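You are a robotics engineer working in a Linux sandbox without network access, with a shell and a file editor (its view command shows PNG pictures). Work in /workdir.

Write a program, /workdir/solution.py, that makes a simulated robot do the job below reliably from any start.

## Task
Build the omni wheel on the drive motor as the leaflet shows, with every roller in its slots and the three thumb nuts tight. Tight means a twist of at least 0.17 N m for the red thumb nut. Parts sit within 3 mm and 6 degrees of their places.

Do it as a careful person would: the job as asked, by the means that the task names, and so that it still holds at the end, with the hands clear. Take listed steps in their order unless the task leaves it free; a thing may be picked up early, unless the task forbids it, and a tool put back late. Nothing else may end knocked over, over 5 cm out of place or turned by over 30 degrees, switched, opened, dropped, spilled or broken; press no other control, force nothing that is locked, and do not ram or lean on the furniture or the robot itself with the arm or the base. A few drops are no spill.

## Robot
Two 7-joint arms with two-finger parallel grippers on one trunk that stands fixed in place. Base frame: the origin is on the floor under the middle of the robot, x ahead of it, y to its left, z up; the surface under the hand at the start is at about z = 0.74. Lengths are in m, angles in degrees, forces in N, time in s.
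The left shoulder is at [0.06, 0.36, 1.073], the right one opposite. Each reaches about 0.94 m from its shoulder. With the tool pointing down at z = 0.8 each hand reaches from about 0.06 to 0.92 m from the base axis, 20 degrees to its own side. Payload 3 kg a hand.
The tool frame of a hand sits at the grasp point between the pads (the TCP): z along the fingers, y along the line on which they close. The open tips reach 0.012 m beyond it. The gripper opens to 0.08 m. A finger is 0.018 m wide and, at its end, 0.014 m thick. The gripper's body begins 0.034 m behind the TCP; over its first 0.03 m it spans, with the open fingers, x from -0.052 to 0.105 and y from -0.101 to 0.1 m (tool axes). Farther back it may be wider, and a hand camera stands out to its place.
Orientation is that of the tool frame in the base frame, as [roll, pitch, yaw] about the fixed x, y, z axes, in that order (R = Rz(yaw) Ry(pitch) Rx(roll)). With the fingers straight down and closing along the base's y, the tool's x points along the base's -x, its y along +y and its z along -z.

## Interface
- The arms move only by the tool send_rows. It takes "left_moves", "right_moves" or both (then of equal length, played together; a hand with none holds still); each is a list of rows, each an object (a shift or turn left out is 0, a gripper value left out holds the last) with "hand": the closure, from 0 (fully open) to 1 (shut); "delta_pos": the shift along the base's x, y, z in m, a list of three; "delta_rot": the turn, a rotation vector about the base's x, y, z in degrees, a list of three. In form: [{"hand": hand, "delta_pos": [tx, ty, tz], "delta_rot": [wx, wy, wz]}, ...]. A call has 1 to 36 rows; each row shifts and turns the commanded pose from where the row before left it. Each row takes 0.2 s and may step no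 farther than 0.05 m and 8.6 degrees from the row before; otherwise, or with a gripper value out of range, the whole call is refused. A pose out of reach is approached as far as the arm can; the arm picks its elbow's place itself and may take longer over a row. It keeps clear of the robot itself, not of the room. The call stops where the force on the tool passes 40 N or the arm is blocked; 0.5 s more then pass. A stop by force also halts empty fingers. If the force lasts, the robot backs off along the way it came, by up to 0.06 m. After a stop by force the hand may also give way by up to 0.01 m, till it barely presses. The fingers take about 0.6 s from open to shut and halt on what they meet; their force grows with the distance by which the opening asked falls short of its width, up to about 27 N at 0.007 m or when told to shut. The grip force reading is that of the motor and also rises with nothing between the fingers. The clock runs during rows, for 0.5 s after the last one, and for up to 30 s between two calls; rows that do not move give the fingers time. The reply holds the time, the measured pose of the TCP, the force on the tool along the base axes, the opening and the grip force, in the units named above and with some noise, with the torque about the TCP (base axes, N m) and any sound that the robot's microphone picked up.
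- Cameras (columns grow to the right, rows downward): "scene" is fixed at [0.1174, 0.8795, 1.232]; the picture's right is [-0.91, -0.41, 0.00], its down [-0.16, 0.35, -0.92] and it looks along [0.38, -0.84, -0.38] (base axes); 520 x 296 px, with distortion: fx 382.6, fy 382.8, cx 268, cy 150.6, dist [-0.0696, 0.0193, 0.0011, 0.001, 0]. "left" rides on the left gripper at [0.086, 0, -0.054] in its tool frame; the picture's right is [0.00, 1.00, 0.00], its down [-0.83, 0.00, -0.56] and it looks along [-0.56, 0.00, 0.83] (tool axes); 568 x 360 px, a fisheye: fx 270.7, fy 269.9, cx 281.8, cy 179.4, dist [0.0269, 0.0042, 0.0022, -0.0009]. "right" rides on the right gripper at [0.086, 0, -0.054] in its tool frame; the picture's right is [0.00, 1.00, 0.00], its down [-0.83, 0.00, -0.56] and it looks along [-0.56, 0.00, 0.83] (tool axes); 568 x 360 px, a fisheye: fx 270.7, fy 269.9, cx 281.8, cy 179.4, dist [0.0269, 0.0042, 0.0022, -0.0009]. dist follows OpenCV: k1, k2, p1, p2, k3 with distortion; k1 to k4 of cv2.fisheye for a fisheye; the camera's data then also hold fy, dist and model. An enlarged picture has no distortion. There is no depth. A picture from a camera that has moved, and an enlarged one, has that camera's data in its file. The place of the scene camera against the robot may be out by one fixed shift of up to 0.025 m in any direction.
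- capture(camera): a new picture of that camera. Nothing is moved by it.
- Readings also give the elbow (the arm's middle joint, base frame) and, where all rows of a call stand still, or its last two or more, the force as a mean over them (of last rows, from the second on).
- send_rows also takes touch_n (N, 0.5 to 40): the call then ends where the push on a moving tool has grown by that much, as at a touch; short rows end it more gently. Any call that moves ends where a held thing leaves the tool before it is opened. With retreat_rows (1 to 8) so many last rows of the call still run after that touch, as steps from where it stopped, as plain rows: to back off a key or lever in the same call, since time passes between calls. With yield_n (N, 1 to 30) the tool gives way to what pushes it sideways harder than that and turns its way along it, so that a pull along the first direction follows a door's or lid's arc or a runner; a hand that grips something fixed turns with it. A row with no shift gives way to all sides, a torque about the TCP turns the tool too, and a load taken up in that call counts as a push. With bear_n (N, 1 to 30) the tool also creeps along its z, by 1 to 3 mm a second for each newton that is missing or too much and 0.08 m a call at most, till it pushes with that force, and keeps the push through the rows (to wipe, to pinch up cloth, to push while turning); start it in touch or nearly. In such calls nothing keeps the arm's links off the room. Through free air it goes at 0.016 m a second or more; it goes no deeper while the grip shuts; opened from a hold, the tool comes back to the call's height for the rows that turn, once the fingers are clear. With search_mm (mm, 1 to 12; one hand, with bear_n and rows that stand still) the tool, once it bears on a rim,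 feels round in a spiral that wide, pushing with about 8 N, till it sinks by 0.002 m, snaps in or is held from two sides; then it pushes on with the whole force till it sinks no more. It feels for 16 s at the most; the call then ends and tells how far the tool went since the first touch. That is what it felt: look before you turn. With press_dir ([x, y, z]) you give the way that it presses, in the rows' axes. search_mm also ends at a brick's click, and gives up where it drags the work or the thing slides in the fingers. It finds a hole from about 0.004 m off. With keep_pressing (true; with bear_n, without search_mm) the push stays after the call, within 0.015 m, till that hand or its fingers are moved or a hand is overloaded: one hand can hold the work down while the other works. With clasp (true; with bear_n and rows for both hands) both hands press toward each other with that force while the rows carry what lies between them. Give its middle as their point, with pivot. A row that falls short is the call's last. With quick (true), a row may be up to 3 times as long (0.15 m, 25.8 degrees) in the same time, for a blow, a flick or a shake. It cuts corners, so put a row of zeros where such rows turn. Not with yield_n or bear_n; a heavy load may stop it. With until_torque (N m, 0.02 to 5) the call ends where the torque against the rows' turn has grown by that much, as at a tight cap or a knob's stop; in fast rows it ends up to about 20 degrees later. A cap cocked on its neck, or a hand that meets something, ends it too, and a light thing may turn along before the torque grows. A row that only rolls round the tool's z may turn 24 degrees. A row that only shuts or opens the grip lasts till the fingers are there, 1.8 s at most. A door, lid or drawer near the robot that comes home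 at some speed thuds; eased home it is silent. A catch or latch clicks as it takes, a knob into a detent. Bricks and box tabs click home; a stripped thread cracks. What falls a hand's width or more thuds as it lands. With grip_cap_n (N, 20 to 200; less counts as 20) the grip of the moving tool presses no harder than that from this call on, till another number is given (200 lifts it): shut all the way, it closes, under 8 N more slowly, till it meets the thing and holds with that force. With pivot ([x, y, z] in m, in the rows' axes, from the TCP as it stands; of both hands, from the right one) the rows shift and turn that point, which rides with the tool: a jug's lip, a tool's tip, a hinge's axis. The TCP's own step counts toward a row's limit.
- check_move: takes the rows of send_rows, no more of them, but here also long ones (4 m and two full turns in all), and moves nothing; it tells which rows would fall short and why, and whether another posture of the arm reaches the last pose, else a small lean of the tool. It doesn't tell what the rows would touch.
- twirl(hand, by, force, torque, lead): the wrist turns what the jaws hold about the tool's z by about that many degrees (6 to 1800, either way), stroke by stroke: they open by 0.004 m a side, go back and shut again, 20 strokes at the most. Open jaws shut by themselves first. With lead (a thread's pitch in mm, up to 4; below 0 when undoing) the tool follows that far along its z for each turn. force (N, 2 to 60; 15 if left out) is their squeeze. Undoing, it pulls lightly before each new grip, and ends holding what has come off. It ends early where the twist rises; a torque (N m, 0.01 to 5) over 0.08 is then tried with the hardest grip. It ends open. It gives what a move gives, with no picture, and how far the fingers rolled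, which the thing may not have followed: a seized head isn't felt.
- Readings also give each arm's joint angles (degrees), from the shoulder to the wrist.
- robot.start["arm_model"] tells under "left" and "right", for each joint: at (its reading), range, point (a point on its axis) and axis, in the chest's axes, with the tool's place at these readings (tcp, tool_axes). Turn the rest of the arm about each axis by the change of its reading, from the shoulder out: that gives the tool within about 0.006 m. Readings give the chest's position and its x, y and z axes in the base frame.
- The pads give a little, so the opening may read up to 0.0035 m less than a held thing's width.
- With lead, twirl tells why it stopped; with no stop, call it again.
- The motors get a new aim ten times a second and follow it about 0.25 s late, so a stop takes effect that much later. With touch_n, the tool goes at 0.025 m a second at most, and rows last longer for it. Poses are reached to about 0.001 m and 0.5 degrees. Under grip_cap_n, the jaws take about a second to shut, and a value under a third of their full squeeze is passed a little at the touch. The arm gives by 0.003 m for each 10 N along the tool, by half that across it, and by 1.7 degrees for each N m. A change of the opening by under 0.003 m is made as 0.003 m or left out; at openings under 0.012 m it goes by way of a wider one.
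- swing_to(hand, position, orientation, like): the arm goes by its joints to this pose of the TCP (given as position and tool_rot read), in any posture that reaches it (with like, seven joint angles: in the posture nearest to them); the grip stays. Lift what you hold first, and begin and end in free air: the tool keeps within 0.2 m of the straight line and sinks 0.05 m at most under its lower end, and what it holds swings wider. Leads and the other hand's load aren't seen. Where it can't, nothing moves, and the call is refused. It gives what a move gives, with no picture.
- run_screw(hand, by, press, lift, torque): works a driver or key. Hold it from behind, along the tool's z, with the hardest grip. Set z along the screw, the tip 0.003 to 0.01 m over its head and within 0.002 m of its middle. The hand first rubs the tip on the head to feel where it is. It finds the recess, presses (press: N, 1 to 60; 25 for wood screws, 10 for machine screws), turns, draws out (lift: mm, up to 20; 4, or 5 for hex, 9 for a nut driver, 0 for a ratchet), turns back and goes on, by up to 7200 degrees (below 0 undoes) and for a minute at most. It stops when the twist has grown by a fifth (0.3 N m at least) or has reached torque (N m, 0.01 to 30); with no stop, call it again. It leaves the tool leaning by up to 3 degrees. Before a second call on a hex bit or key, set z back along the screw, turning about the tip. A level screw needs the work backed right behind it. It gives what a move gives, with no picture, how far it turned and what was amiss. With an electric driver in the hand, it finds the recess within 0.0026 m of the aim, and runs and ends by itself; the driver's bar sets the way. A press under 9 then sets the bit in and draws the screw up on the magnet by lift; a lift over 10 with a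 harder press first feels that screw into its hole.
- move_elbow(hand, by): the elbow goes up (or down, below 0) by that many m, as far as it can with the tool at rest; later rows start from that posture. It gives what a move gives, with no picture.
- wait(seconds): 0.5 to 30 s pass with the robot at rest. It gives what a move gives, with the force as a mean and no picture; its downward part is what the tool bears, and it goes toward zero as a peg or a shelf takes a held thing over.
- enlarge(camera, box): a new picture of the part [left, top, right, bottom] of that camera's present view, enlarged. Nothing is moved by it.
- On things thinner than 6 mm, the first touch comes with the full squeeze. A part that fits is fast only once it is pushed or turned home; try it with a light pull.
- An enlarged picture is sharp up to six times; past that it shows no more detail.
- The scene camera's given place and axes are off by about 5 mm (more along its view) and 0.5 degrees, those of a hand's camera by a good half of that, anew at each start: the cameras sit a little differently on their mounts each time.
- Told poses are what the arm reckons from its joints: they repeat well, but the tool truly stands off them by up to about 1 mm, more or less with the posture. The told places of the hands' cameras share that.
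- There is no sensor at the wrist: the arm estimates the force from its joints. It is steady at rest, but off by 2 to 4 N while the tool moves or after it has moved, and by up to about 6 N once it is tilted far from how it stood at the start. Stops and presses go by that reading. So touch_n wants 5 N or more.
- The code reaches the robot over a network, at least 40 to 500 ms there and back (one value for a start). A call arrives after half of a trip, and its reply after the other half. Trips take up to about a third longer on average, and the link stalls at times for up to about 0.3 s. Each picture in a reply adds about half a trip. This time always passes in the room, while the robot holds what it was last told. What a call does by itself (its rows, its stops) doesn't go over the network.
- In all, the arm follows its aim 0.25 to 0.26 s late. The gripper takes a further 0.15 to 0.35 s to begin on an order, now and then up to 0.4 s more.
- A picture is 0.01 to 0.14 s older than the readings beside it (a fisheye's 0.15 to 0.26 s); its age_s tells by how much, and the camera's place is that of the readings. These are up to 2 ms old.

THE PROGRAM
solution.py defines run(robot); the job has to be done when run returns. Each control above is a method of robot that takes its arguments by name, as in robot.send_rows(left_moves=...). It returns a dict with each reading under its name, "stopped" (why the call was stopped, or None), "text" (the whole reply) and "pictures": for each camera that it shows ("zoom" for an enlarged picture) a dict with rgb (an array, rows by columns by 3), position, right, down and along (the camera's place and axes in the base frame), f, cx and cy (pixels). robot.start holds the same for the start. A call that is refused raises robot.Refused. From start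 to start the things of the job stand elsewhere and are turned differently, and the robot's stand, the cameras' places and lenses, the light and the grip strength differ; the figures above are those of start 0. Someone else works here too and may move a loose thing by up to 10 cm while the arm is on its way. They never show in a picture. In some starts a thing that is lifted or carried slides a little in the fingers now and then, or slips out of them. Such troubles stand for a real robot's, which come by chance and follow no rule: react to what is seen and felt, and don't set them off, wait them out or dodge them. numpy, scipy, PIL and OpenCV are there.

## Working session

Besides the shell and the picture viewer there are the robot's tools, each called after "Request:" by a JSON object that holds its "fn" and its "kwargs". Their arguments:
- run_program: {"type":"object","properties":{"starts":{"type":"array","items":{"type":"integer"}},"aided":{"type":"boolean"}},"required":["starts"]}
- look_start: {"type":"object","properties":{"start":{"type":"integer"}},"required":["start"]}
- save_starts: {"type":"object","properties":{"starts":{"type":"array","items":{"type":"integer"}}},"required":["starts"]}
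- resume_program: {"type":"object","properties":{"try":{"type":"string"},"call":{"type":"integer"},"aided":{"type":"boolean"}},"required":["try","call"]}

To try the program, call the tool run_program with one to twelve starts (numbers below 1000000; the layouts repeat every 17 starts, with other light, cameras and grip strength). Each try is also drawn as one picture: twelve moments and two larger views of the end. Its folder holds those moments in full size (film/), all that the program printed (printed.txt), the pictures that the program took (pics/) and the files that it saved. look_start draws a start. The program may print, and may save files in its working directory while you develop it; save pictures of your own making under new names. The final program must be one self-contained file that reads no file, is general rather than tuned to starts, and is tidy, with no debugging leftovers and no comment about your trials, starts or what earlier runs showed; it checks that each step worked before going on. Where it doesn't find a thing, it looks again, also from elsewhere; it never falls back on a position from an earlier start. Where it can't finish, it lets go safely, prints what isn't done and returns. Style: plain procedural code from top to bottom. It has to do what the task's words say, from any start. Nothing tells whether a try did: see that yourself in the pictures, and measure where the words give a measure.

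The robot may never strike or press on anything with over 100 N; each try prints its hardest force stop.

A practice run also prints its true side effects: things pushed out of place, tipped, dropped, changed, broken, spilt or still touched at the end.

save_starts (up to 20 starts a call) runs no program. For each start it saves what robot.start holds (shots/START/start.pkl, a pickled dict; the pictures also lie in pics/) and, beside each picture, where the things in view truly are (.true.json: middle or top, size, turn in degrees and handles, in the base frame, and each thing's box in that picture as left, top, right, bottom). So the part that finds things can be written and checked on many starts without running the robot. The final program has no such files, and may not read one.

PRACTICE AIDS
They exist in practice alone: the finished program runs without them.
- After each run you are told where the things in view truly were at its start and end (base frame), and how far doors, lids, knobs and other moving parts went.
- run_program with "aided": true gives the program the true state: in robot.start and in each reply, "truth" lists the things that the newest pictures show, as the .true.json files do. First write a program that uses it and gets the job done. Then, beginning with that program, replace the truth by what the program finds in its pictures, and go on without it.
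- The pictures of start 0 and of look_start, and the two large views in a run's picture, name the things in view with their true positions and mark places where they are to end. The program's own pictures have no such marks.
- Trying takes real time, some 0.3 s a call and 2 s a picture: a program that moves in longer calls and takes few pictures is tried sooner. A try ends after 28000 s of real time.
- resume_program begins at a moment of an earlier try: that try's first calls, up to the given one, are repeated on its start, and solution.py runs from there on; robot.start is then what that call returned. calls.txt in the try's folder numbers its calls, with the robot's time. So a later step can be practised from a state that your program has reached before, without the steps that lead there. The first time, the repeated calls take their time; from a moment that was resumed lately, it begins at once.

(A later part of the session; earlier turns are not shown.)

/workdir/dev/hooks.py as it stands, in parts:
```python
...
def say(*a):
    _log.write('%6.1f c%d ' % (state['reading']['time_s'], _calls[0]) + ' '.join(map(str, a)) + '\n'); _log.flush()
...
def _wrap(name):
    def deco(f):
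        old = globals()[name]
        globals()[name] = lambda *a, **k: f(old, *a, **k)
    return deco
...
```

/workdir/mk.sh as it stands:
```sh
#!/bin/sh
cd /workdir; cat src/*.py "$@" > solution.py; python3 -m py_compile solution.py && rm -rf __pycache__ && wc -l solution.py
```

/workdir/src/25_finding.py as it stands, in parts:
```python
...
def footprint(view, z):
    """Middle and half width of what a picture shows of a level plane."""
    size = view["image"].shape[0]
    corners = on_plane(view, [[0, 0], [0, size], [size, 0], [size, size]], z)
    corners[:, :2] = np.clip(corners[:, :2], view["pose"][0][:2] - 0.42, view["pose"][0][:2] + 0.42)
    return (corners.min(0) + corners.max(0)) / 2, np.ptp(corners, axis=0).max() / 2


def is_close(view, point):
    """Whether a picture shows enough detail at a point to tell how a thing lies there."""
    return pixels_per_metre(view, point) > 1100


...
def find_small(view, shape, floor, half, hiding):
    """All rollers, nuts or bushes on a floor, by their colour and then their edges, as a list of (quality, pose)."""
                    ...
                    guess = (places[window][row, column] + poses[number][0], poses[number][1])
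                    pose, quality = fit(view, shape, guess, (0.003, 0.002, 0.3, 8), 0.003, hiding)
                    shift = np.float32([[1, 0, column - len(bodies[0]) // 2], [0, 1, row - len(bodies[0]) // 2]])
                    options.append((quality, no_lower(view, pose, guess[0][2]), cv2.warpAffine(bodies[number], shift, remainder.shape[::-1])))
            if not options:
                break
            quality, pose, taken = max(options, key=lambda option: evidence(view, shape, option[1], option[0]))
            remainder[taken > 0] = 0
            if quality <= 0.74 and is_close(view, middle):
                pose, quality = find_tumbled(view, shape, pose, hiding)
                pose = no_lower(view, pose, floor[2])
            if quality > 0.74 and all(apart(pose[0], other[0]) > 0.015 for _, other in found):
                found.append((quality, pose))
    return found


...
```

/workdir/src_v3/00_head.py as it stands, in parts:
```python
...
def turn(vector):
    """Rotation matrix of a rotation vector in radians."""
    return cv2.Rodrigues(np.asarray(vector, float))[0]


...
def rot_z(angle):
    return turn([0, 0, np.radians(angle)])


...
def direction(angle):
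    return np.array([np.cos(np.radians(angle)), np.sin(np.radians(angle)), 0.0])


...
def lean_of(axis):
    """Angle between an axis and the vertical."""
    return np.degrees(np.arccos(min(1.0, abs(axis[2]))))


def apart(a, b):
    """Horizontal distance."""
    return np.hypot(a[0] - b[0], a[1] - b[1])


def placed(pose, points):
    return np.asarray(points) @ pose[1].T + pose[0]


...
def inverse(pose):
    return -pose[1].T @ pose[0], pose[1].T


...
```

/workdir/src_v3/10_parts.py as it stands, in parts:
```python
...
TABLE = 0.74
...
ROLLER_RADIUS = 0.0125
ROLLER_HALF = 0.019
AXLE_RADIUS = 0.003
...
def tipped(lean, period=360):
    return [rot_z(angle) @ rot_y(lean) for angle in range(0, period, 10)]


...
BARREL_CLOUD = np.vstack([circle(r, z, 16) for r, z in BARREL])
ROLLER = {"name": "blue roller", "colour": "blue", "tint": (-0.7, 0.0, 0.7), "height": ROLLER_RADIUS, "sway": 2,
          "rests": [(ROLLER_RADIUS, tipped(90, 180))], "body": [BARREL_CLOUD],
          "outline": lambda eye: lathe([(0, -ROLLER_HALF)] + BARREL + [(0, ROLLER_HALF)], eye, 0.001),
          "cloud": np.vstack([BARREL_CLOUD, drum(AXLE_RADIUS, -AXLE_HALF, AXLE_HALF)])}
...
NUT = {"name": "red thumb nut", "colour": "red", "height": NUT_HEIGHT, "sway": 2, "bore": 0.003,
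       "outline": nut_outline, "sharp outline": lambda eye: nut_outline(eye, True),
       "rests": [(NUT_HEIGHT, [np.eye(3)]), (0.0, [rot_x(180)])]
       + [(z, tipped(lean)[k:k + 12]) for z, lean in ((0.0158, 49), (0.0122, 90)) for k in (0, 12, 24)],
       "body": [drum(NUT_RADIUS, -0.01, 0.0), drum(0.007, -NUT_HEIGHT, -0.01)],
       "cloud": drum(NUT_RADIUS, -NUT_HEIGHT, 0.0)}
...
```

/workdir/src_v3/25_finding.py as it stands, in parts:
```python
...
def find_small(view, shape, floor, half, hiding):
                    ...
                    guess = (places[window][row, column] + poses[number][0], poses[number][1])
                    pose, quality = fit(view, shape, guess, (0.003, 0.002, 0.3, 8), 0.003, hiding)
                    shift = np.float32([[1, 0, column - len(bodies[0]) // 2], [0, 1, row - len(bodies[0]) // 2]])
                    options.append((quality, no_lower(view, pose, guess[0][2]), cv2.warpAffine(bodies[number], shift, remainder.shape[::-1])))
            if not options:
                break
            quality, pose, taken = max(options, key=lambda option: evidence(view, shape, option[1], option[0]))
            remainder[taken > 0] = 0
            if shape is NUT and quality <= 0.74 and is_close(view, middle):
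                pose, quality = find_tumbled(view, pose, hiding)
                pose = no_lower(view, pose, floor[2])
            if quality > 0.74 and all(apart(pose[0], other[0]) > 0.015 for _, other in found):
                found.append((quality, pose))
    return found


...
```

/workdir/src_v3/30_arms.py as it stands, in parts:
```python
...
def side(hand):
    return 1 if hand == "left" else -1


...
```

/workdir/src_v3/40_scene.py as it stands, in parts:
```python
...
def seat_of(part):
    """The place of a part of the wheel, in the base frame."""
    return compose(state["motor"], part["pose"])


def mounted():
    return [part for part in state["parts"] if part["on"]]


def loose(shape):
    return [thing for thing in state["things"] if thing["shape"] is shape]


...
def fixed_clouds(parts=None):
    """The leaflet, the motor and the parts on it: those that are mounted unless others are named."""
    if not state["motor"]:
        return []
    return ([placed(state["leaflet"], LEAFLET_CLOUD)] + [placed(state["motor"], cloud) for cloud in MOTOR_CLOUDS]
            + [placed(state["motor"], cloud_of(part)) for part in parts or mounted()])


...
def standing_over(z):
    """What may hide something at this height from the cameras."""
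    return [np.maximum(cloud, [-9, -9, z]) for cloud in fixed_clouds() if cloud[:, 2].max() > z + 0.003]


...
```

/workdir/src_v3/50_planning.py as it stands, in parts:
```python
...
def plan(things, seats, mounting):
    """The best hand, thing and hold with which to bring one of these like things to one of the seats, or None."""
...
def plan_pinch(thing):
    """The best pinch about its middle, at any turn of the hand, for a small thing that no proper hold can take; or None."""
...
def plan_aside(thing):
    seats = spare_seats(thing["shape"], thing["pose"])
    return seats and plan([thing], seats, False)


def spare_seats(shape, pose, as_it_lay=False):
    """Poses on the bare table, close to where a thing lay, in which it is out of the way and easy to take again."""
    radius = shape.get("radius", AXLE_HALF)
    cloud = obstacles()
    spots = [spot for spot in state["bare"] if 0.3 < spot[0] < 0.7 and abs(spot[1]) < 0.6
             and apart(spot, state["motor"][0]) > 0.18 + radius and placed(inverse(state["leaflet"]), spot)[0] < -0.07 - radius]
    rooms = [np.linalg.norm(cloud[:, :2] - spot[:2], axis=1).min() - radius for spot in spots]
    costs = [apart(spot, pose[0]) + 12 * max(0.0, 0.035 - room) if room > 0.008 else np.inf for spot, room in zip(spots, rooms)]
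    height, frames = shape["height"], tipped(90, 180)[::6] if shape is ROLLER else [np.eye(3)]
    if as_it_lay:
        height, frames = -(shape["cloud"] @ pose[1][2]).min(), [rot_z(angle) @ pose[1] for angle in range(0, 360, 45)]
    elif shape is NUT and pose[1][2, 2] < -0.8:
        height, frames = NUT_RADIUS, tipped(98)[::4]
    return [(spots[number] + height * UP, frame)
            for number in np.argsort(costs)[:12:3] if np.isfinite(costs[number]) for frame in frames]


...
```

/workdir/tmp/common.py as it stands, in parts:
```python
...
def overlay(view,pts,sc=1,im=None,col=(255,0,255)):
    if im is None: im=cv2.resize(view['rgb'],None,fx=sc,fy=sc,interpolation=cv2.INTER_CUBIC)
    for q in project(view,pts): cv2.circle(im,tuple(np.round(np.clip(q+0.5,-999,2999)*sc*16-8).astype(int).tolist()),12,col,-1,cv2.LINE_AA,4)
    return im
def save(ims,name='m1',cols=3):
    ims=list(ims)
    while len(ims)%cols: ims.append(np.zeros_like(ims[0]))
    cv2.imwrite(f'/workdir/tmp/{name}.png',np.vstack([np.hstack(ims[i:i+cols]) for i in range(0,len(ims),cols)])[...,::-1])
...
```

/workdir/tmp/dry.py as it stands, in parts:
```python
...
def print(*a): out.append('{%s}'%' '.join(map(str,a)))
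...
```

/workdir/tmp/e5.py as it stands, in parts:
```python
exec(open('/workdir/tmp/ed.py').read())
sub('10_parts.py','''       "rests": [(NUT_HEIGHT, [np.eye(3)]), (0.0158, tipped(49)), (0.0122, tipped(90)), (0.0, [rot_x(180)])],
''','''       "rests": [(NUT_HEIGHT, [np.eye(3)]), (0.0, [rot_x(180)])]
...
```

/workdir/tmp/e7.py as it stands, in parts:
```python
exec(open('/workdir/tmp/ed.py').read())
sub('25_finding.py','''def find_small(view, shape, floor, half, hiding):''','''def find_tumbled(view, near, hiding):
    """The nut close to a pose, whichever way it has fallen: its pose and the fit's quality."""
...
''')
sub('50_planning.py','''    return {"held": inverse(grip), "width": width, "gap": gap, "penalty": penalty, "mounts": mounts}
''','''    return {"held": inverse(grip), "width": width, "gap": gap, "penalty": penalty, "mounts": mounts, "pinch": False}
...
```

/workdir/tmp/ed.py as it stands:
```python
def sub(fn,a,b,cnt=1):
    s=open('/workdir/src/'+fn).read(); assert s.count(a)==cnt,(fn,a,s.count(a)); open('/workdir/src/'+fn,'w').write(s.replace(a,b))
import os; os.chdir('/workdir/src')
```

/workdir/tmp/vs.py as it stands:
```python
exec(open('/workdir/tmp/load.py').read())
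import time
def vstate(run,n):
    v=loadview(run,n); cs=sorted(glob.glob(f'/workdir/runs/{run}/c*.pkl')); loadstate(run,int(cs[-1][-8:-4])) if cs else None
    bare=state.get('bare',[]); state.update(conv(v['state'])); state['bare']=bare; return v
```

View /workdir/tmp/m1.png

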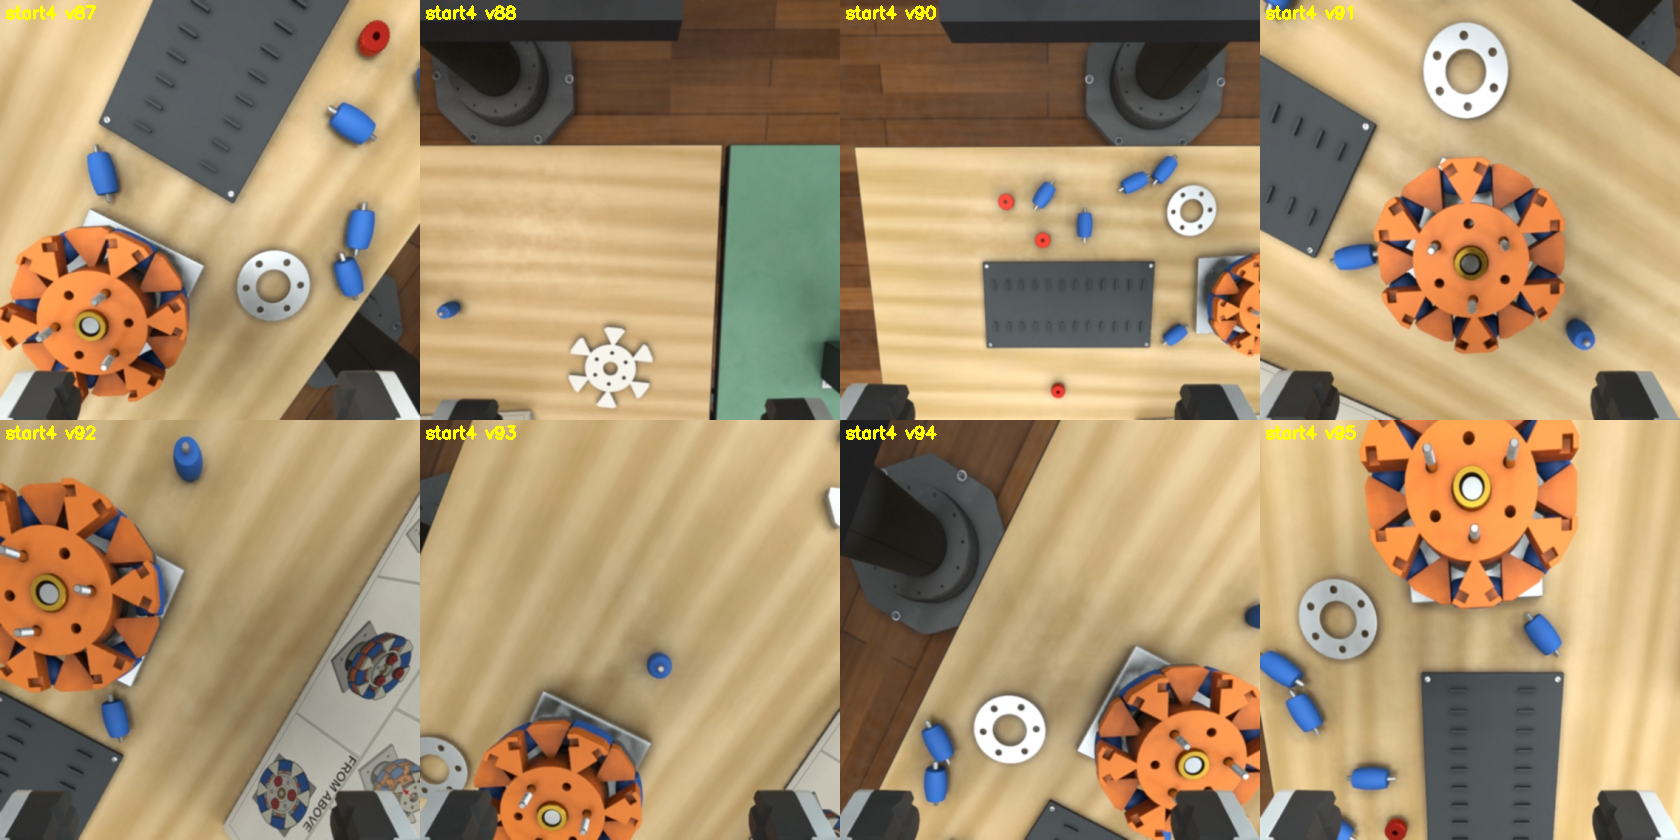

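```bash
cd /workdir && python3 - <<'E'
exec(open('/workdir/tmp/ed.py').read())
sub('10_parts.py','''"rests": [(ROLLER_RADIUS, tipped(90, 180))], "body": [BARREL_CLOUD],''','''"rests": [(ROLLER_RADIUS, tipped(90, 180)), (ROLLER_HALF, [np.eye(3)])], "body": [BARREL_CLOUD], "bore": AXLE_RADIUS,''')
E
cat > tmp/t2.py <<'E'
exec(open('/workdir/tmp/vs.py').read())
ims=[]
for n in (88,89,91,92,93,94,95,96):
    v=vstate('027_start4',n)
    t=time.time()
    hiding = standing_over(TABLE + ROLLER["height"]) + fixed_clouds()[:1]
    r=find_small(v,ROLLER,*footprint(v,TABLE),hiding); print(n,'%.1f'%(time.time()-t))
    im=v['rgb'].copy()
    for q,pose in r:
        print('    %.2f'%q,pose[0]*1000,pose[1][:,2])
        pts=ROLLER['outline'](placed(inverse(pose),v['pose'][0]))[0]; overlay(v,placed(pose,pts),im=im)
    ims.append(im)
save([cv2.resize(i,None,fx=.7,fy=.7) for i in ims],'m1',4)
E
python3 tmp/t2.py; cat src/30_arms.py
```

```text
88 0.2
89 0.5
    0.98 [ 453.31 -276.52  752.5 ] [ 1.   -0.01 -0.  ]
    0.82 [ 389.14 -201.14  752.5 ] [-0.43  0.9   0.  ]
    1.00 [ 370.89 -156.22  752.5 ] [-0.79  0.61 -0.  ]
91 2.0
    1.00 [ 632.28 -121.57  756.16] [ 0.38 -0.57  0.73]
    1.00 [587.61 121.19 759.66] [0. 0. 1.]
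92 0.3
    0.87 [ 634.89 -124.01  752.5 ] [-0.64  0.77 -0.  ]
    1.00 [588.19 119.61 759.23] [-0.01 -0.    1.  ]
93 0.2
    1.00 [588.55 120.01 759.  ] [ 0. -0.  1.]
94 0.4
    0.96 [ 388.09 -204.62  752.5 ] [-0.43  0.9   0.  ]
    0.91 [ 369.58 -158.99  752.5 ] [-0.79  0.62 -0.  ]
95 0.6
    0.94 [ 451.99 -280.47  752.5 ] [ 1.   -0.01  0.  ]
    1.00 [ 387.89 -204.7   752.5 ] [-0.43  0.9  -0.  ]
    0.92 [ 369.33 -158.97  752.5 ] [-0.79  0.61  0.  ]
    0.93 [ 635.   -123.83  752.5 ] [-0.64  0.77 -0.  ]
96 1.9
# ---------------------------------------------------------------- the arms

FINGERTIP = 0.012


def command(name, **arguments):
    robot = state["robot"]
    try:
        state["reading"] = getattr(robot, name)(**arguments)
    except robot.Refused as refusal:
        raise Trouble("%s was refused: %s" % (name, refusal))
    return state["reading"]


def tool(hand):
    reading = state["reading"]
    return (np.array(reading[hand + "_position"], float),
            Rotation.from_euler("xyz", reading[hand + "_tool_rot"], degrees=True).as_matrix())


def opening(hand):
    return state["reading"][hand + "_opening"]


def joint_angles(hand):
    return np.array(state["reading"][hand + "_joint angles"], float)


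def other_hand(hand):
    return HANDS[hand == "left"]


def side(hand):
    return 1 if hand == "left" else -1


def shoulder(hand):
    start = state["robot"].start
    return np.array(start["chest position"]) + np.array(start["arm_model"][hand]["point"][1]) @ start["chest axes"]


def forward(hand, joints):
    """Tool positions, tool axes and Jacobians for rows of joint angles."""
    start = state["robot"].start
    model = start["arm_model"][hand]
    frames = np.tile(np.array(start["chest axes"], float).T, (len(joints), 1, 1))
    origins = np.array(start["chest position"], float)
    axes, points = [], []
    for k in range(7):
        axis, point = np.array(model["axis"][k]) / np.linalg.norm(model["axis"][k]), np.array(model["point"][k])
        axes.append(frames @ axis)
        points.append(frames @ point + origins)
        frames = frames @ Rotation.from_rotvec(np.radians(joints[:, k:k + 1] - model["at"][k]) * axis).as_matrix()
        origins = points[-1] - frames @ point
    positions = frames @ np.array(model["tcp"]) + origins
    axes, points = np.stack(axes, 2), np.stack(points, 2)
    jacobians = np.concatenate([np.cross(axes, positions[:, :, None] - points, axis=1), axes], 1)
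    return positions, frames @ np.array(model["tool_axes"]).T, jacobians


def postures(hand, poses):
    """Elbow-up joint angles for these tool poses, and how awkward each is (infinite out of reach)."""
    positions, frames = (np.array(part) for part in zip(*poses))
    limits = np.array(state["robot"].start["arm_model"][hand]["range"], float)
    limits[0, 1], limits[3, 0] = 71.0, 38.0
    joints = np.tile([0.0, 10.0, 0.0, 120.0, 0.0, 50.0, 0.0], (len(poses), 1))
    free = [0, 1, 3, 4, 5, 6]
    for step in range(32):
        at, axes, jacobians = forward(hand, joints)
        if step < 8:
            twist = np.cross(axes[:, :, 2], frames[:, :, 2])
        else:
            twist = Rotation.from_matrix(frames @ axes.transpose(0, 2, 1)).as_rotvec()
        error = np.c_[positions - at, twist]
        jacobians = jacobians[:, :, free]
        normal = jacobians.transpose(0, 2, 1) @ jacobians + 1e-4 * np.eye(6)
        change = np.degrees(np.linalg.solve(normal, jacobians.transpose(0, 2, 1) @ error[:, :, None])[:, :, 0])
        joints[:, free] += change * np.minimum(1, 25 / (np.abs(change).max(1, keepdims=True) + 1e-9))
        joints[:, :6] = np.clip(joints[:, :6], limits[:6, 0], limits[:6, 1])
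    joints[:, 6] = limits[6].mean() + wrap(joints[:, 6] - limits[6].mean())
    margins = np.minimum(joints - limits[:, 0], limits[:, 1] - joints)
    awkward = np.sum(np.maximum(0, 1 - margins / 25) ** 2, 1)
    possible = (np.abs(error).max(1) < 1e-3) & (margins.min(1) > 3)
    return joints, np.where(possible, awkward, np.inf)


def hand_blocks(width):
    """The hand as blocks in the tool frame: x from, x to, |y| from, |y| to, z of the end nearest to the tips."""
    half = width / 2
    return np.array([[-0.009, 0.009, half, half + 0.0145, FINGERTIP],
                     [-0.01, 0.01, half + 0.007, half + 0.02, -0.005],
                     [-0.0105, 0.0105, half + 0.014, half + 0.026, -0.013],
                     [-0.021, 0.021, -1.0, 0.102, -0.034],
                     [-0.052, -0.021, -1.0, 0.02, -0.043],
                     [0.021, 0.08, -1.0, 0.016, -0.056],
                     [0.08, 0.1, -1.0, 0.016, -0.048],
                     [0.1, 0.113, -1.0, 0.016, -0.056]])


def clearance(pose, width, cloud):
    """Least distance from the hand, and all that stands above it, to a cloud of points or to the table."""
    blocks = hand_blocks(width)
    heights = (pose[0][2] - TABLE + np.minimum(blocks[:, 0] * pose[1][2, 0], blocks[:, 1] * pose[1][2, 0])
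               - blocks[:, 3] * abs(pose[1][2, 1]) + blocks[:, 4] * pose[1][2, 2])
    local = (cloud - pose[0]) @ pose[1]
    x, y, z = local[np.abs(local[:, :2]).max(1) < 0.15].T[:, :, None]
    gaps = np.stack([np.maximum(blocks[:, 0] - x, x - blocks[:, 1]),
                     np.maximum(blocks[:, 2] - np.abs(y), np.abs(y) - blocks[:, 3]), z - blocks[:, 4]])
    distances = np.linalg.norm(np.maximum(gaps, 0), axis=0) + np.minimum(gaps.max(0), 0)
    return min(distances.min(initial=1.0), heights.min() + 0.003)


def move(hand, pose, step=0.03, **options):
    """A straight move of the tool; tells why it was stopped, if it was."""
    position, frame = tool(hand)
    shift, twist = pose[0] - position, Rotation.from_matrix(pose[1] @ frame.T).as_rotvec(degrees=True)
    count = int(np.clip(np.ceil(max(np.linalg.norm(shift) / step, np.linalg.norm(twist) / 6)), 1, 36))
    row = {"delta_pos": (shift / count).tolist(), "delta_rot": (twist / count).tolist()}
    return command("send_rows", **{hand + "_moves": [row] * count}, **options)["stopped"]


def feel(hand, pose, force=8.0):
    """A slow move that ends at a touch."""
    return move(hand, pose, 0.004, touch_n=force)


def settle(hand, pose):
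    """Takes out what the joints' friction left of a move's error."""
    for _ in range(3):
        if np.linalg.norm(pose[0] - tool(hand)[0]) > 0.0004:
            move(hand, pose)


def wiggle(hand, centre, size):
    """Presses down lightly while circling and turning to and fro about a point, so that a part finds its way in."""
    start = tool(hand)
    poses = [compose((centre - 0.002 * UP + size * direction(angle), rot_z(1200 * size * direction(2 * angle)[1])),
                     (start[0] - centre, start[1])) for angle in range(0, 361, 20)]
    poses = [start] + poses + [raised(start, -0.002)]
    rows = [{"delta_pos": (b[0] - a[0]).tolist(), "delta_rot": Rotation.from_matrix(b[1] @ a[1].T).as_rotvec(degrees=True).tolist()}
            for a, b in zip(poses, poses[1:])]
    command("send_rows", **{hand + "_moves": rows})


def roll(hand, angle, step, sink=0.0, **options):
    """Turns the upright tool about itself, anticlockwise from above; tells whether a twist ended it."""
    count = max(1, int(np.ceil(abs(angle) / step)))
    rows = [{"delta_rot": (-angle / count * tool(hand)[1][:, 2]).tolist()}] * count
    stopped = command("send_rows", **{hand + "_moves": [{"delta_pos": [0.0, 0.0, -sink]}] * (sink > 0) + rows}, **options)["stopped"]
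    if stopped and "force on the tool" in stopped:
        raise Trouble("the turning fingers met something")
    return bool(stopped)


def rise(hand):
    """Draws the hand back from whatever it is near, until it is well over the studs."""
    position, frame = tool(hand)
    height = TABLE + STUD_TOP + 0.08 - position[2]
    if height > 0.005:
        way = UP if position[2] > TABLE + FLANGE_TOP or lean_of(frame[:, 2]) > 50 else frame[:, 2] / frame[2, 2]
        move(hand, (position + height * way, frame), 0.015)


def set_fingers(hand, width):
    command("send_rows", **{hand + "_moves": [{"hand": float(1 - width / 0.08)}]})
    return opening(hand)


def way_is_clear(hand, start, end):
    """Whether the hand and its load stay clear of everything on the way between two postures."""
    positions, frames, _ = forward(hand, start + np.linspace(0, 1, 20)[1:-1, None] * (end - start))
    cloud, load = obstacles(), state["load"][hand]
    for pose in zip(positions, frames):
        if clearance(pose, opening(hand), cloud) < 0.012:
            return False
        if load:
            carried = placed(compose(pose, load["held"]), load["shape"]["cloud"])
            low, high = carried.min(0) - 0.012, carried.max(0) + 0.012
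            if np.any(np.all(cloud > low, 1) & np.all(cloud[:, :2] < high[:2], 1)):
                return False
    return True


def find_way(hand, start, end):
    """Postures that lead from one posture to another, over higher ones where the direct way is not clear."""
    for back in (0, 8, 16, 28):
        higher = [0, -back, 0, -back / 2, 0, back / 2, 0]
        shares = (0.25, 0.75) if back or abs(end[0] - start[0]) > 60 else ()
        way = [start] + [start + share * (end - start) + higher for share in shares] + [end]
        if all(way_is_clear(hand, a, b) for a, b in zip(way, way[1:])):
            return way[1:]
    raise Trouble("the %s arm has no clear way" % hand)


def swing(hand, pose):
    """Takes the tool through free air to a pose."""
    joints, awkward = postures(hand, [pose])
    if not np.isfinite(awkward[0]):
        raise Trouble("the %s arm does not reach there" % hand)
    for posture in find_way(hand, joint_angles(hand), joints[0]):
        positions, frames, _ = forward(hand, posture[None])
        stopped = command("swing_to", hand=hand, position=positions[0].tolist(), like=posture.tolist(),
                          orientation=Rotation.from_matrix(frames[0]).as_euler("xyz", degrees=True).tolist())["stopped"]
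        if stopped:
            raise Trouble("the %s arm was stopped on its way: %s" % (hand, stopped))


def parking(hand):
    return np.array([0.36, side(hand) * 0.68, 1.2]), rot_z(side(hand) * 45) @ DOWN


def parked(hand):
    return np.linalg.norm(tool(hand)[0] - parking(hand)[0]) < 0.05


def park(hand):
    if not parked(hand):
        swing(hand, parking(hand))


def travel(hand, pose):
    """Sends the other arm out of the way and this one to a pose."""
    state["aim"] = (hand, pose)
    park(other_hand(hand))
    swing(hand, pose)


def reach_costs(hand, poses, hovers):
    """How ill each pose suits an arm that comes to it from a pose above. Aims that have failed cost more."""
    joints, awkward = postures(hand, poses + hovers)
    wrist = np.abs(joints[:len(poses), 6] - joint_angles(hand)[6]) / 900
    failures = [sum(arm == hand and apart(aim[0], hover[0]) < 0.025 and np.trace(aim[1].T @ hover[1]) > 2.7
                    for arm, aim in state["failed"]) for hover in hovers]
    return awkward[:len(poses)] + 0.5 * awkward[len(poses):] + wrist + np.array(failures) + 0.6 * parked(hand)


def travel_to_any(poses, hands=HANDS):
    """Takes the hand that suits best to the one of these poses that suits it best, and tells which hand it is."""
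    cloud = obstacles()
    cramped = [0.0 if clearance(pose, 0.08, cloud) > 0.015 else np.inf for pose in poses]
    costs = np.array([reach_costs(hand, poses, poses) + cramped for hand in hands])
    if not np.isfinite(costs.min()):
        raise Trouble("no arm reaches there")
    row, column = np.unravel_index(costs.argmin(), costs.shape)
    travel(hands[row], poses[column])
    return hands[row]
```

```bash
cd /workdir && python3 - <<'E'
exec(open('/workdir/tmp/ed.py').read())
sub('25_finding.py','''            if quality <= 0.74 and is_close(view, middle):''','''            if shape is NUT and quality <= 0.74 and is_close(view, middle):''')
E
cat > tmp/t3.py <<'E'
exec(open('/workdir/tmp/vs.py').read())
import re
ims=[];cnt=0
for run in sys.argv[1:]:
  for n in [int(x) for x in re.findall(r'note v(\d+)',open(f'/workdir/runs/{run}/log.txt').read())][:40]:
    v=vstate(run,n)
    hiding = standing_over(TABLE + ROLLER["height"]) + fixed_clouds()[:1]
    r=find_small(v,ROLLER,*footprint(v,TABLE),hiding); cnt+=len(r)
    for q,pose in r:
        if abs(pose[1][2,2])>0.3:
            print(run,n,'    %.2f'%q,pose[0]*1000,pose[1][:,2],flush=True)
print(cnt)
E
(python3 tmp/t3.py 027_start4 027_start2 027_start3 027_start5 027_start7 027_start8 > tmp/o1.txt &  python3 tmp/t3.py 027_start9 027_start10 027_start11 027_start13 027_start15 027_start12 > tmp/o2.txt; wait); cat tmp/o1.txt tmp/o2.txt
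```

```text
027_start4 64     1.00 [587.01 121.01 759.  ] [ 0. -0.  1.]
027_start4 68     1.00 [587.88 121.76 759.  ] [ 0. -0.  1.]
027_start4 69     1.00 [588.37 119.67 759.27] [-0.01 -0.    1.  ]
027_start4 70     1.00 [588.55 119.88 759.03] [ 0. -0.  1.]
027_start4 76     1.00 [588.53 119.97 759.02] [-0. -0.  1.]
027_start4 91     1.00 [587.61 121.19 759.66] [0. 0. 1.]
027_start4 92     1.00 [588.19 119.61 759.23] [-0.01 -0.    1.  ]
027_start4 93     1.00 [588.55 120.01 759.  ] [ 0. -0.  1.]
027_start4 99     1.00 [588.62 119.89 759.  ] [-0. -0.  1.]
278
284
```

```bash
cd /workdir && python3 - <<'E'
exec(open('/workdir/tmp/ed.py').read())
sub('50_planning.py','''    if as_it_lay:
        height, frames = -(shape["cloud"] @ pose[1][2]).min(), [rot_z(angle) @ pose[1] for angle in range(0, 360, 45)]
''','''    if as_it_lay:
        on_end = shape is ROLLER and lean_of(pose[1][:, 2]) < 20
        leans = [turn(np.radians(50) * direction(angle)) for angle in range(0, 360, 60)] if on_end else [np.eye(3)]
        frames = [rot_z(angle) @ lean @ pose[1] for lean in leans for angle in range(0, 360, 45)]
        height = -(shape["cloud"] @ frames[0][2]).min()
''')
sub('50_planning.py','''    """Poses on the bare table, close to where a thing lay, in which it is out of the way and easy to take again."""
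''','''    """Poses on the bare table, close to where a thing lay, in which it is out of the way and easy to take again.

    A roller that stood on its end is set down leaning, so that it falls onto its side.
    """
''')
E
ls dev; sed -n 80,140p dev/hooks.py; cat dev/stress2.py; for f in dev/res*; do echo "## $f"; cat $f; done; ls runs/027_start4/c*.pkl | sed 's/.*c0*\([0-9]*\).pkl/\1/' | tr '\n' ' '; sed -n 156,172p runs/027_start4/log.txt | cut -c1-160; sed -n 360,372p runs/027_start4/calls.txt | cut -c1-150
```

```text
base.py
blob.py
c1.py
drop.py
drop2.py
hooks.py
kin.py
p1.py
p2.py
p3.py
p4.py
stop.py
stress.py
stress2.py
t1.py
t2.py
t3.py
    _pk.dump(_snap(), open('c%04d.pkl' % _calls[0], 'wb'))
    r = old()
    if r: say('DONE', state['motor'][0] * 1000, '%.1f' % heading(state['motor'][1][:, 0]))
    return r
@_wrap('run')
def _(old, robot):
    try:
        if 'BLOB' in globals(): restore(robot, BLOB, CALLS); build(); withdraw()
        else: old(robot)
    except Exception:
        import traceback; say('CRASH', traceback.format_exc()); _print('crash')
_SH = {s['name']: s for s in SHAPES}
def _conv(x, to):
    if isinstance(x, dict):
        if to and x.get('name') in _SH and 'outline' in x: return '@' + x['name']
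        return {k: _conv(v, to) for k, v in x.items()}
    if isinstance(x, list): return [_conv(v, to) for v in x]
    if not to and isinstance(x, str) and x.startswith('@'): return _SH[x[1:]]
    return x
def _snap(full=True):
    s = _conv({k: v for k, v in state.items() if k not in ('robot', 'reading') and (full or k != 'bare')}, True)
    if full:
        st = state['robot'].start
        s['_start'] = {k: st[k] for k in ('arm_model', 'chest position', 'chest axes')}
        s['_start']['pictures'] = {h: dict(st['pictures'][h], rgb=np.zeros(st['pictures'][h]['rgb'].shape[:2] + (0,))) for h in HANDS}
        s['_reading'] = {k: v for k, v in state['reading'].items() if k not in ('pictures', 'truth')}
    return s
def restore(robot, blob, calls):
    s = _conv(_pk.loads(_z.decompress(_b64.b64decode(blob))), False); s.pop('_reading')
    reading = dict(robot.start); robot.start.update(s.pop('_start')); _calls[0] = calls
    state.update(s, robot=robot, reading=reading); state.setdefault('idle', 0)
    command('wait', seconds=0.5)


_rng = []
_ODDS = {'blue roller': 0.45, 'red thumb nut': 0.7, 'brass bush': 0.0}
_drops = {}
@_wrap('swing')
def _(old, hand, pose):
    load = state['load'][hand]
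    if not load or load.get('swung') or load['tries'] <= 0:
        return old(hand, pose)
    load['swung'] = True
    if not _rng: _rng.append(np.random.default_rng(int(abs(state['motor'][0][0]) * 1e6)))
    rng = _rng[0]
    name = load['shape']['name']; odds = _ODDS.get(name, 0.0) * (_drops.get(name, 0) < 3)
    if load['shape'] is ROLLER and len(mounted()) < 4: odds = 0
    if rng.random() > odds:
        return old(hand, pose)
    _drops[name] = _drops.get(name, 0) + 1
    joints, awkward = postures(hand, [pose])
    start = joint_angles(hand); end = find_way(hand, start, joints[0])[0]
    s = rng.uniform(0.0, 0.85)
    pos, fr, _ = forward(hand, start + np.linspace(0, 1, 101)[:, None] * (end - start))
    i = int(100 * s)
    want = rng.uniform(0.06, 0.15) if load['shape'] is ROLLER else rng.uniform(0.03, 0.2)
    i = min(90, int(np.argmin(np.abs(np.linalg.norm(pos[:, :2] - state['motor'][0][:2], axis=1) - want)))); j = i + 1
    while j < 100 and np.linalg.norm(pos[j] - pos[i]) < 0.04 and np.trace(fr[i].T @ fr[j]) > 2.9: j += 1
    if i > 3:
        command('swing_to', hand=hand, position=pos[i].tolist(), like=(start + i / 100 * (end - start)).tolist(), orientation=Rotation.from_matrix(fr[i]).as_euler('xyz', degrees=True).tolist())
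    row = {'delta_pos': ((pos[j] - pos[i]) / 3).tolist(), 'delta_rot': (Rotation.from_matrix(fr[j] @ fr[i].T).as_rotvec(degrees=True) / 3).tolist()}
    command('send_rows', **{hand + '_moves': [dict(row, hand=float(max(0, 1 - (load['width'] + 0.006) / 0.08)))] + [row] * 2})
    command('wait', seconds=0.5)
    set_fingers(hand, 0.08); set_fingers(hand, 0.0)
    say('INJECTED', load['shape']['name'], 'at', pos[j] * 1000, 'd %.0f' % (1000 * apart(pos[j], state['motor'][0])), 'opening', opening(hand))
    raise Trouble('injected drop')
@_wrap('note_perched')
def _(old, view):
    k = len(state['things']); old(view)
    for t in state['things'][k:]: say('PERCHED', t['shape']['name'], t['pose'][0] * 1000, 'lean %.0f' % np.degrees(np.arccos(t['pose'][1][2, 2])))
@_wrap('pick')
def _(old, c):
    say('  thing lean %.0f' % np.degrees(np.arccos(c['thing']['pose'][1][2, 2])), 'penalty', c['way']['penalty'], 'PINCH' * c['way']['pinch'])
    return old(c)

def tighten(nut):
    nut['tightened'] = 2
_vain = [0]
@_wrap('inspect')
def _(old, view, part):
    return (True, seat_of(part)) if part.get('virtual') else old(view, part)
@_wrap('fetch')
def _(old, parts):
    if _calls[0] > 1350: state['idle'] = 99; return
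    try: old(parts); _vain[0] = 0
    except Trouble as t:
        if 'missing' in str(t) or 'no hand' in str(t): _vain[0] += 1
        if _vain[0] >= 2 or state['idle'] > 25:
            shape = parts[0]['shape']; _vain[0] = 0
            say('GAVEUP', shape['name'], [(x['pose'][0] * 1000, round(1000 * apart(x['pose'][0], state['motor'][0]))) for x in loose(shape)])
            if shape is ROLLER:
                parts[0].update(on=True, virtual=True); state['unfound'] = 0
            else: state['idle'] = 99
        raise
## dev/res*
1 20 37 66 79 94 116 130 148 162 180 194 207 218 224 242 258 272 288 302 315 333 346 359 365 475 481 591 607 621 637 651 667 681 694 708 718 732 745 841 847 943 949 969 985 1001 1016 1032 1048 1054 1084 1096 1104 1118 1124 1139 1145 1154 1159 1168 1176 1188 1202 1211 1225 1243 1255 1270 1275 1292 1293 1309  543.0 c361   ! send_rows  | heard: thud
 547.4 c364   shut 0.0 16.7 [0.9, 0.4, 1.5]
 547.4 c364 INJECTED blue roller at [592.7  30.6 927.2] d 62 opening 0.0
 547.4 c364 TROUBLE Trying again: injected drop
 548.5 c365 SEARCH
 553.0 c369 note v64 lacking [('blue', 1)] loose 10
 565.2 c376 note v65 lacking [('blue', 1)] loose 10
 579.4 c383 note v66 lacking [('blue', 1)] loose 10
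 586.5 c387 note v67 lacking [('blue', 1)] loose 10
 594.7 c391 note v68 lacking [('blue', 1)] loose 10
 601.4 c395 note v69 lacking [('blue', 1)] loose 10
 607.1 c399 note v70 lacking [('blue', 1)] loose 10
 613.7 c403 note v71 lacking [('blue', 1)] loose 10
 619.5 c407 note v72 lacking [('blue', 1)] loose 10
 626.6 c411 note v73 lacking [('blue', 1)] loose 10
 633.3 c415 note v74 lacking [('blue', 1)] loose 10
 640.1 c419 note v75 lacking [('blue', 1)] loose 10
360 541.7 s swing_to
361 543.0 s send_rows
362 544.3 s wait
363 545.6 s send_rows
364 547.4 s send_rows
365 548.5 s send_rows
366 550.2 s swing_to
367 551.8 s send_rows
368 553.0 s wait
369 553.2 s enlarge
370 556.3 s swing_to
371 559.2 s swing_to
372 560.8 s swing_tocat: 'dev/res*': No such file or directory
```

```bash
cd /workdir && cat blob.py | cut -c1-300; cat dev/stop.py; cut -c1-200 dev/blob.py; ls tmp/*.py tmp/*.sh | tr '\n' ' '; grep -l "b64encode" tmp/*.py *.py
```

```text
import sys,base64,zlib
run,call=sys.argv[1],int(sys.argv[2])
b=base64.b64encode(zlib.compress(open(f'/workdir/runs/{run}/c{call:04d}.pkl','rb').read())).decode()
open('/workdir/dev/blob.py','w').write(f"BLOB={b!r}\nCALLS={call}\n")


_adv = advance
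def advance():
    return _adv() or bool(state['parts'][0]['on'])
BLOB='eJzNm3lcE2caxznCIVDWuyjVxnrWQsyBXGInla3DghcerVURE5iQYEhiDhHqqq0rSndcS51uK7Ue1XqtZfGsssjgVbW2VhRQXIscSitIQd11rXjsOzPvGy6RvO5Hu/MHycz7ft/3eZ7f87zzThyXiD7uP8aJP/7IDKPdUow2g5Xhvor0lMbK0L0NthRTmiQ+wW
CALLS=884
tmp/a.py tmp/b.py tmp/ba.py tmp/bd.py tmp/cal.py tmp/clean_v1.py tmp/col.py tmp/common.py tmp/cov.py tmp/cov2.py tmp/crop.py tmp/det.py tmp/det2.py tmp/dims.py tmp/dry.py tmp/dry2.py tmp/dry3.py tmp/dry4.py tmp/e1.py tmp/e2.py tmp/e3.py tmp/e4.py tmp/e5.py tmp/e6.py tmp/e7.py tmp/ed.py tmp/ef.py tmp/fz.py tmp/geo.py tmp/insp.py tmp/last.py tmp/lg.sh tmp/load.py tmp/ls2.sh tmp/ls3.sh tmp/mock.py tmp/mont.py tmp/nutfit.py tmp/ov.py tmp/plan_test.py tmp/rd.py tmp/rl.py tmp/sh.py tmp/sheet.py tmp/slips.py tmp/t1.py tmp/t2.py tmp/t3.py tmp/t4.py tmp/t5.py tmp/tb.py tmp/thumb.py tmp/vs.py tmp/why.py blob.py
```

```bash
cd /workdir && python3 blob.py 027_start4 365 && sed 's/^BLOB/B1/; s/^CALLS/C1/' dev/blob.py > dev/two.py && python3 blob.py 027_start12 553 && sed 's/^BLOB/B2/; s/^CALLS/C2/' dev/blob.py >> dev/two.py && cat >> dev/two.py <<'E'
_run = run
def run(robot):
    global BLOB, CALLS
    BLOB, CALLS = (B1, C1) if robot.start['time_s'] < 700 else (B2, C2)
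    _run(robot)
_where = []
_choices = choices
def choices(parts):
    if not _where: _where.append(np.array([0.588, 0.12, 0.759]) if CALLS == C1 else np.array([0.357, -0.28, 0.758]))
    near = min(loose(ROLLER), key=lambda t: apart(t['pose'][0], _where[0]))
    say('target', near['pose'][0] * 1000, near['pose'][1][:, 2])
    _where[0] = near['pose'][0]
    yield plan([near], [seat_of(p) for p in parts], True)
    yield plan_aside(near)
    yield plan_pinch(near)
@_wrap('let_go')
def _(old, hand, pose):
    _where[0] = pose[0]; return old(hand, pose)
_adv = advance; _on = []
def advance():
    _on.append(len(mounted()))
    return _adv() or len(mounted()) > _on[0] or _calls[0] > CALLS + 130
E
sed -n '365p;553p' runs/027_start4/calls.txt; sed -n '553p' runs/027_start12/calls.txt; ./mk.sh dev/hooks.py dev/two.py
```

```text
365 548.5 s send_rows
553 855.0 s wait
553 809.1 s enlarge
1969 solution.py
```

Request:
{"fn": "resume_program", "kwargs": {"try": "027_start4", "call": 365, "aided": true}}

```text
start 4: the program ran to its end; ended at 678 s after 81 calls; force stops 0; side effects: none; picture: runs/028_start4/film.png
truly, at the start (base frame, m): drive motor middle [0.564, -0.026, 0.806], turned -88.0 degrees; brass bush middle [0.384, -0.001, 0.762], turned -159.0 degrees; grey star plate middle [0.395, 0.147, 0.746], turned 99.0 degrees; orange star plate middle [0.616, 0.174, 0.754], turned -132.0 degrees; white star plate middle [0.697, 0.381, 0.744], turned -7.0 degrees; clamp ring middle [0.43, -0.11, 0.743], turned -87.0 degrees; blue roller middle [0.405, -0.345, 0.752], turned 145.0 degrees; blue roller middle [0.451, 0.006, 0.752], turned -141.0 degrees; blue roller middle [0.582, -0.13, 0.752], turned 164.0 degrees; blue roller middle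 [0.456, -0.497, 0.752], turned -162.0 degrees; blue roller middle [0.729, 0.017, 0.752], turned -38.0 degrees; blue roller middle [0.476, -0.215, 0.752], turned 175.0 degrees; blue roller middle [0.387, -0.205, 0.752], turned -64.0 degrees; blue roller middle [0.369, -0.159, 0.752], turned -39.0 degrees; blue roller middle [0.585, -0.318, 0.758], turned 140.0 degrees; blue roller middle [0.415, -0.282, 0.752], turned -171.0 degrees
truly, at the end (base frame, m): drive motor middle [0.565, -0.026, 0.806], turned -87.0 degrees; brass bush middle [0.565, -0.026, 0.828], turned -164.0 degrees; grey star plate middle [0.565, -0.026, 0.812], turned 93.0 degrees; orange star plate middle [0.564, -0.026, 0.832], turned -147.0 degrees; white star plate middle [0.697, 0.381, 0.744], turned -7.0 degrees; clamp ring middle [0.43, -0.11, 0.743], turned -87.0 degrees; blue roller middle [0.405, -0.345, 0.752], turned 145.0 degrees; blue roller middle [0.568, -0.088, 0.814], turned -177.0 degrees; blue roller middle [0.509, 0.003, 0.814], turned -117.0 degrees; blue roller middle [0.621, -0.054, 0.814], turned -117.0 degrees; blue roller middle [0.53, 0.026, 0.842], turned 33.0 degrees; blue roller middle [0.562, 0.037, 0.814], turned -177.0 degrees; blue roller middle [0.387, -0.205, 0.752], turned -64.0 degrees; blue roller middle [0.369, -0.159, 0.752], turned -39.0 degrees; blue roller middle [0.634, -0.124, 0.752], turned 130.0 degrees; blue roller middle [0.415, -0.282, 0.752], turned -171.0 degrees
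```

```bash
cd /workdir; cut -c1-170 runs/028_start4/log.txt
```

```text
 549.7 c366 SEARCH
 554.3 c370 note v0 lacking [] loose 11
 554.3 c370 target [586.9 120.7 759. ] [ 0. -0.  1.]
 554.3 c370 PICK-ASIDE blue roller right cost 0.15 [586.9 120.7 759. ] d 148 lean 0 yaw -135 w 0.016 [  42.   53.    0.   84.   -0.   43. -183.]
 564.3 c374   fit v1 blue roller q=1.00 [ 1.1 -0.8 -0.1] mm [-0.  -0.5  0. ] deg
 567.7 c377   fit v2 blue roller q=0.96 [1.4 1.8 2.6] mm [-0.8  0.8 -6.5] deg
 570.7 c378   feel  [-0.3 -0.5 -0.9] mm [ 0.2 -0.1 -0.3] deg F [-0.2, 0.4, 1.1]
 575.4 c382   shut 0.0244 21.7 [-0.7, 0.9, 2.6]
 578.3 c384 SET_ASIDE
 578.3 c384 TROUBLE Trying again: swing_to was refused: it found no way there; nothing moved
 581.3 c385 SET_ASIDE
 581.3 c385 TROUBLE Trying again: swing_to was refused: it found no way there; nothing moved
 581.3 c385 SET_ASIDE
 581.3 c385 TROUBLE Trying again: swing_to was refused: it found no way there; nothing moved
 581.3 c385 SET_ASIDE
 581.3 c385 TROUBLE Trying again: swing_to was refused: it found no way there; nothing moved
 581.3 c385 SET_ASIDE
 581.3 c385 TROUBLE Trying again: swing_to was refused: it found no way there; nothing moved
 581.3 c385 SET_ASIDE
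 581.3 c385 TROUBLE Trying again: swing_to was refused: it found no way there; nothing moved
 581.3 c385 SET_ASIDE
 581.3 c385 TROUBLE Trying again: swing_to was refused: it found no way there; nothing moved
 581.3 c385 SET_ASIDE
 581.3 c385 TROUBLE Trying again: swing_to was refused: it found no way there; nothing moved
 581.3 c385 SET_ASIDE
 581.3 c385 TROUBLE Trying again: swing_to was refused: it found no way there; nothing moved
 581.3 c385 SET_ASIDE
 581.3 c385 TROUBLE Trying again: swing_to was refused: it found no way there; nothing moved
 581.3 c385 SET_ASIDE
 581.3 c385 TROUBLE Trying again: swing_to was refused: it found no way there; nothing moved
 581.3 c385 SET_ASIDE
 581.3 c385 TROUBLE Trying again: swing_to was refused: it found no way there; nothing moved
 581.3 c385 SET_ASIDE
 581.3 c385 TROUBLE Trying again: swing_to was refused: it found no way there; nothing moved
 581.3 c385 SET_ASIDE
 581.3 c385 TROUBLE Trying again: swing_to was refused: it found no way there; nothing moved
 581.3 c385 SET_ASIDE
 581.3 c385 TROUBLE Trying again: swing_to was refused: it found no way there; nothing moved
 581.3 c385 SET_ASIDE
 581.3 c385 TROUBLE Trying again: swing_to was refused: it found no way there; nothing moved
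 581.3 c385 SET_ASIDE
 581.3 c385 TROUBLE Trying again: swing_to was refused: it found no way there; nothing moved
 581.3 c385 SET_ASIDE
 581.3 c385 TROUBLE Trying again: swing_to was refused: it found no way there; nothing moved
 581.3 c385 SET_ASIDE
 581.3 c385 TROUBLE Trying again: swing_to was refused: it found no way there; nothing moved
 581.3 c385 SET_ASIDE
 581.3 c385 TROUBLE Trying again: swing_to was refused: it found no way there; nothing moved
 581.3 c385 SET_ASIDE
 581.3 c385 TROUBLE Trying again: swing_to was refused: it found no way there; nothing moved
 581.3 c385 SET_ASIDE
 581.3 c385 TROUBLE Trying again: swing_to was refused: it found no way there; nothing moved
 581.3 c385 SET_ASIDE
 581.3 c385 TROUBLE Trying again: swing_to was refused: it found no way there; nothing moved
 581.3 c385 SET_ASIDE
 581.3 c385 TROUBLE Trying again: swing_to was refused: it found no way there; nothing moved
 581.3 c385 SET_ASIDE
 625.7 c388   feel  [ 0.2  0.  -0.9] mm [ 0.1 -0.3  0.1] deg F [-0.7, 0.5, 3.5]
 631.1 c393   fit v3 blue roller q=0.57 [-12.3 -10.3  -3.1] mm [11.3 -5.9 -4.5] deg
 631.1 c393 TROUBLE Trying again: the blue roller lies another way than it seemed to
 636.5 c394 target [492.4 259.  752.9] [ 0.9  0.5 -0. ]
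 636.5 c394 PICK blue roller right cost 2.04 [492.4 259.  752.9] d 293 lean 12 yaw 118 w 0.038 [ 53.  59.   0.  74.  17.  44. -76.]
 642.7 c398   fit v4 blue roller q=0.99 [ 0.1  0.3 -0.8] mm [ 0.2 -0.4  0.3] deg
 646.3 c401   fit v5 blue roller q=0.98 [ 0.6 -0.3 -0.2] mm [ 0.  -0.  -0.1] deg
 649.3 c402   feel  [-0.   0.4 -0.4] mm [ 0.3 -0.  -0.1] deg F [1.3, 2.4, 2.2]
 651.6 c404   shut 0.0372 21.6 [1.2, 2.1, 1.8]
 657.7 c409   fit v6 blue roller q=1.00 [ 0.4  1.4 -0.6] mm [-0.1  0.2  0.4] deg
 657.7 c409   fit v6 orange star plate q=0.90 [ 0.5 -0.6 -1.5] mm [ 0.3  0.5 -0.2] deg
 661.2 c412   fit v7 blue roller q=0.99 [ 0.1 -0.3  0.3] mm [ 0.1 -0.2 -0.3] deg
 663.2 c413   feel  [0.3 0.2 0. ] mm [ 0.1 -0.  -0.3] deg F [0.2, 0.8, 3.0]
 664.9 c414   feel  [ 0.1 -0.  -0.1] mm [0.  0.1 0.2] deg F [0.7, 1.8, 2.1]
 664.9 c414   lowered load-seat [ 0.1 -0.   0.2] mm [0.  0.1 0.2] deg held [-0.7 -0.6  0.1] mm [-0.3 -0.3 -0.1] deg
 670.2 c419   fit v8 blue roller q=0.69 [-0.3  0.2 -0.5] mm [-2.2 -1.4  0.1] deg
 670.2 c419 WITHDRAW
```

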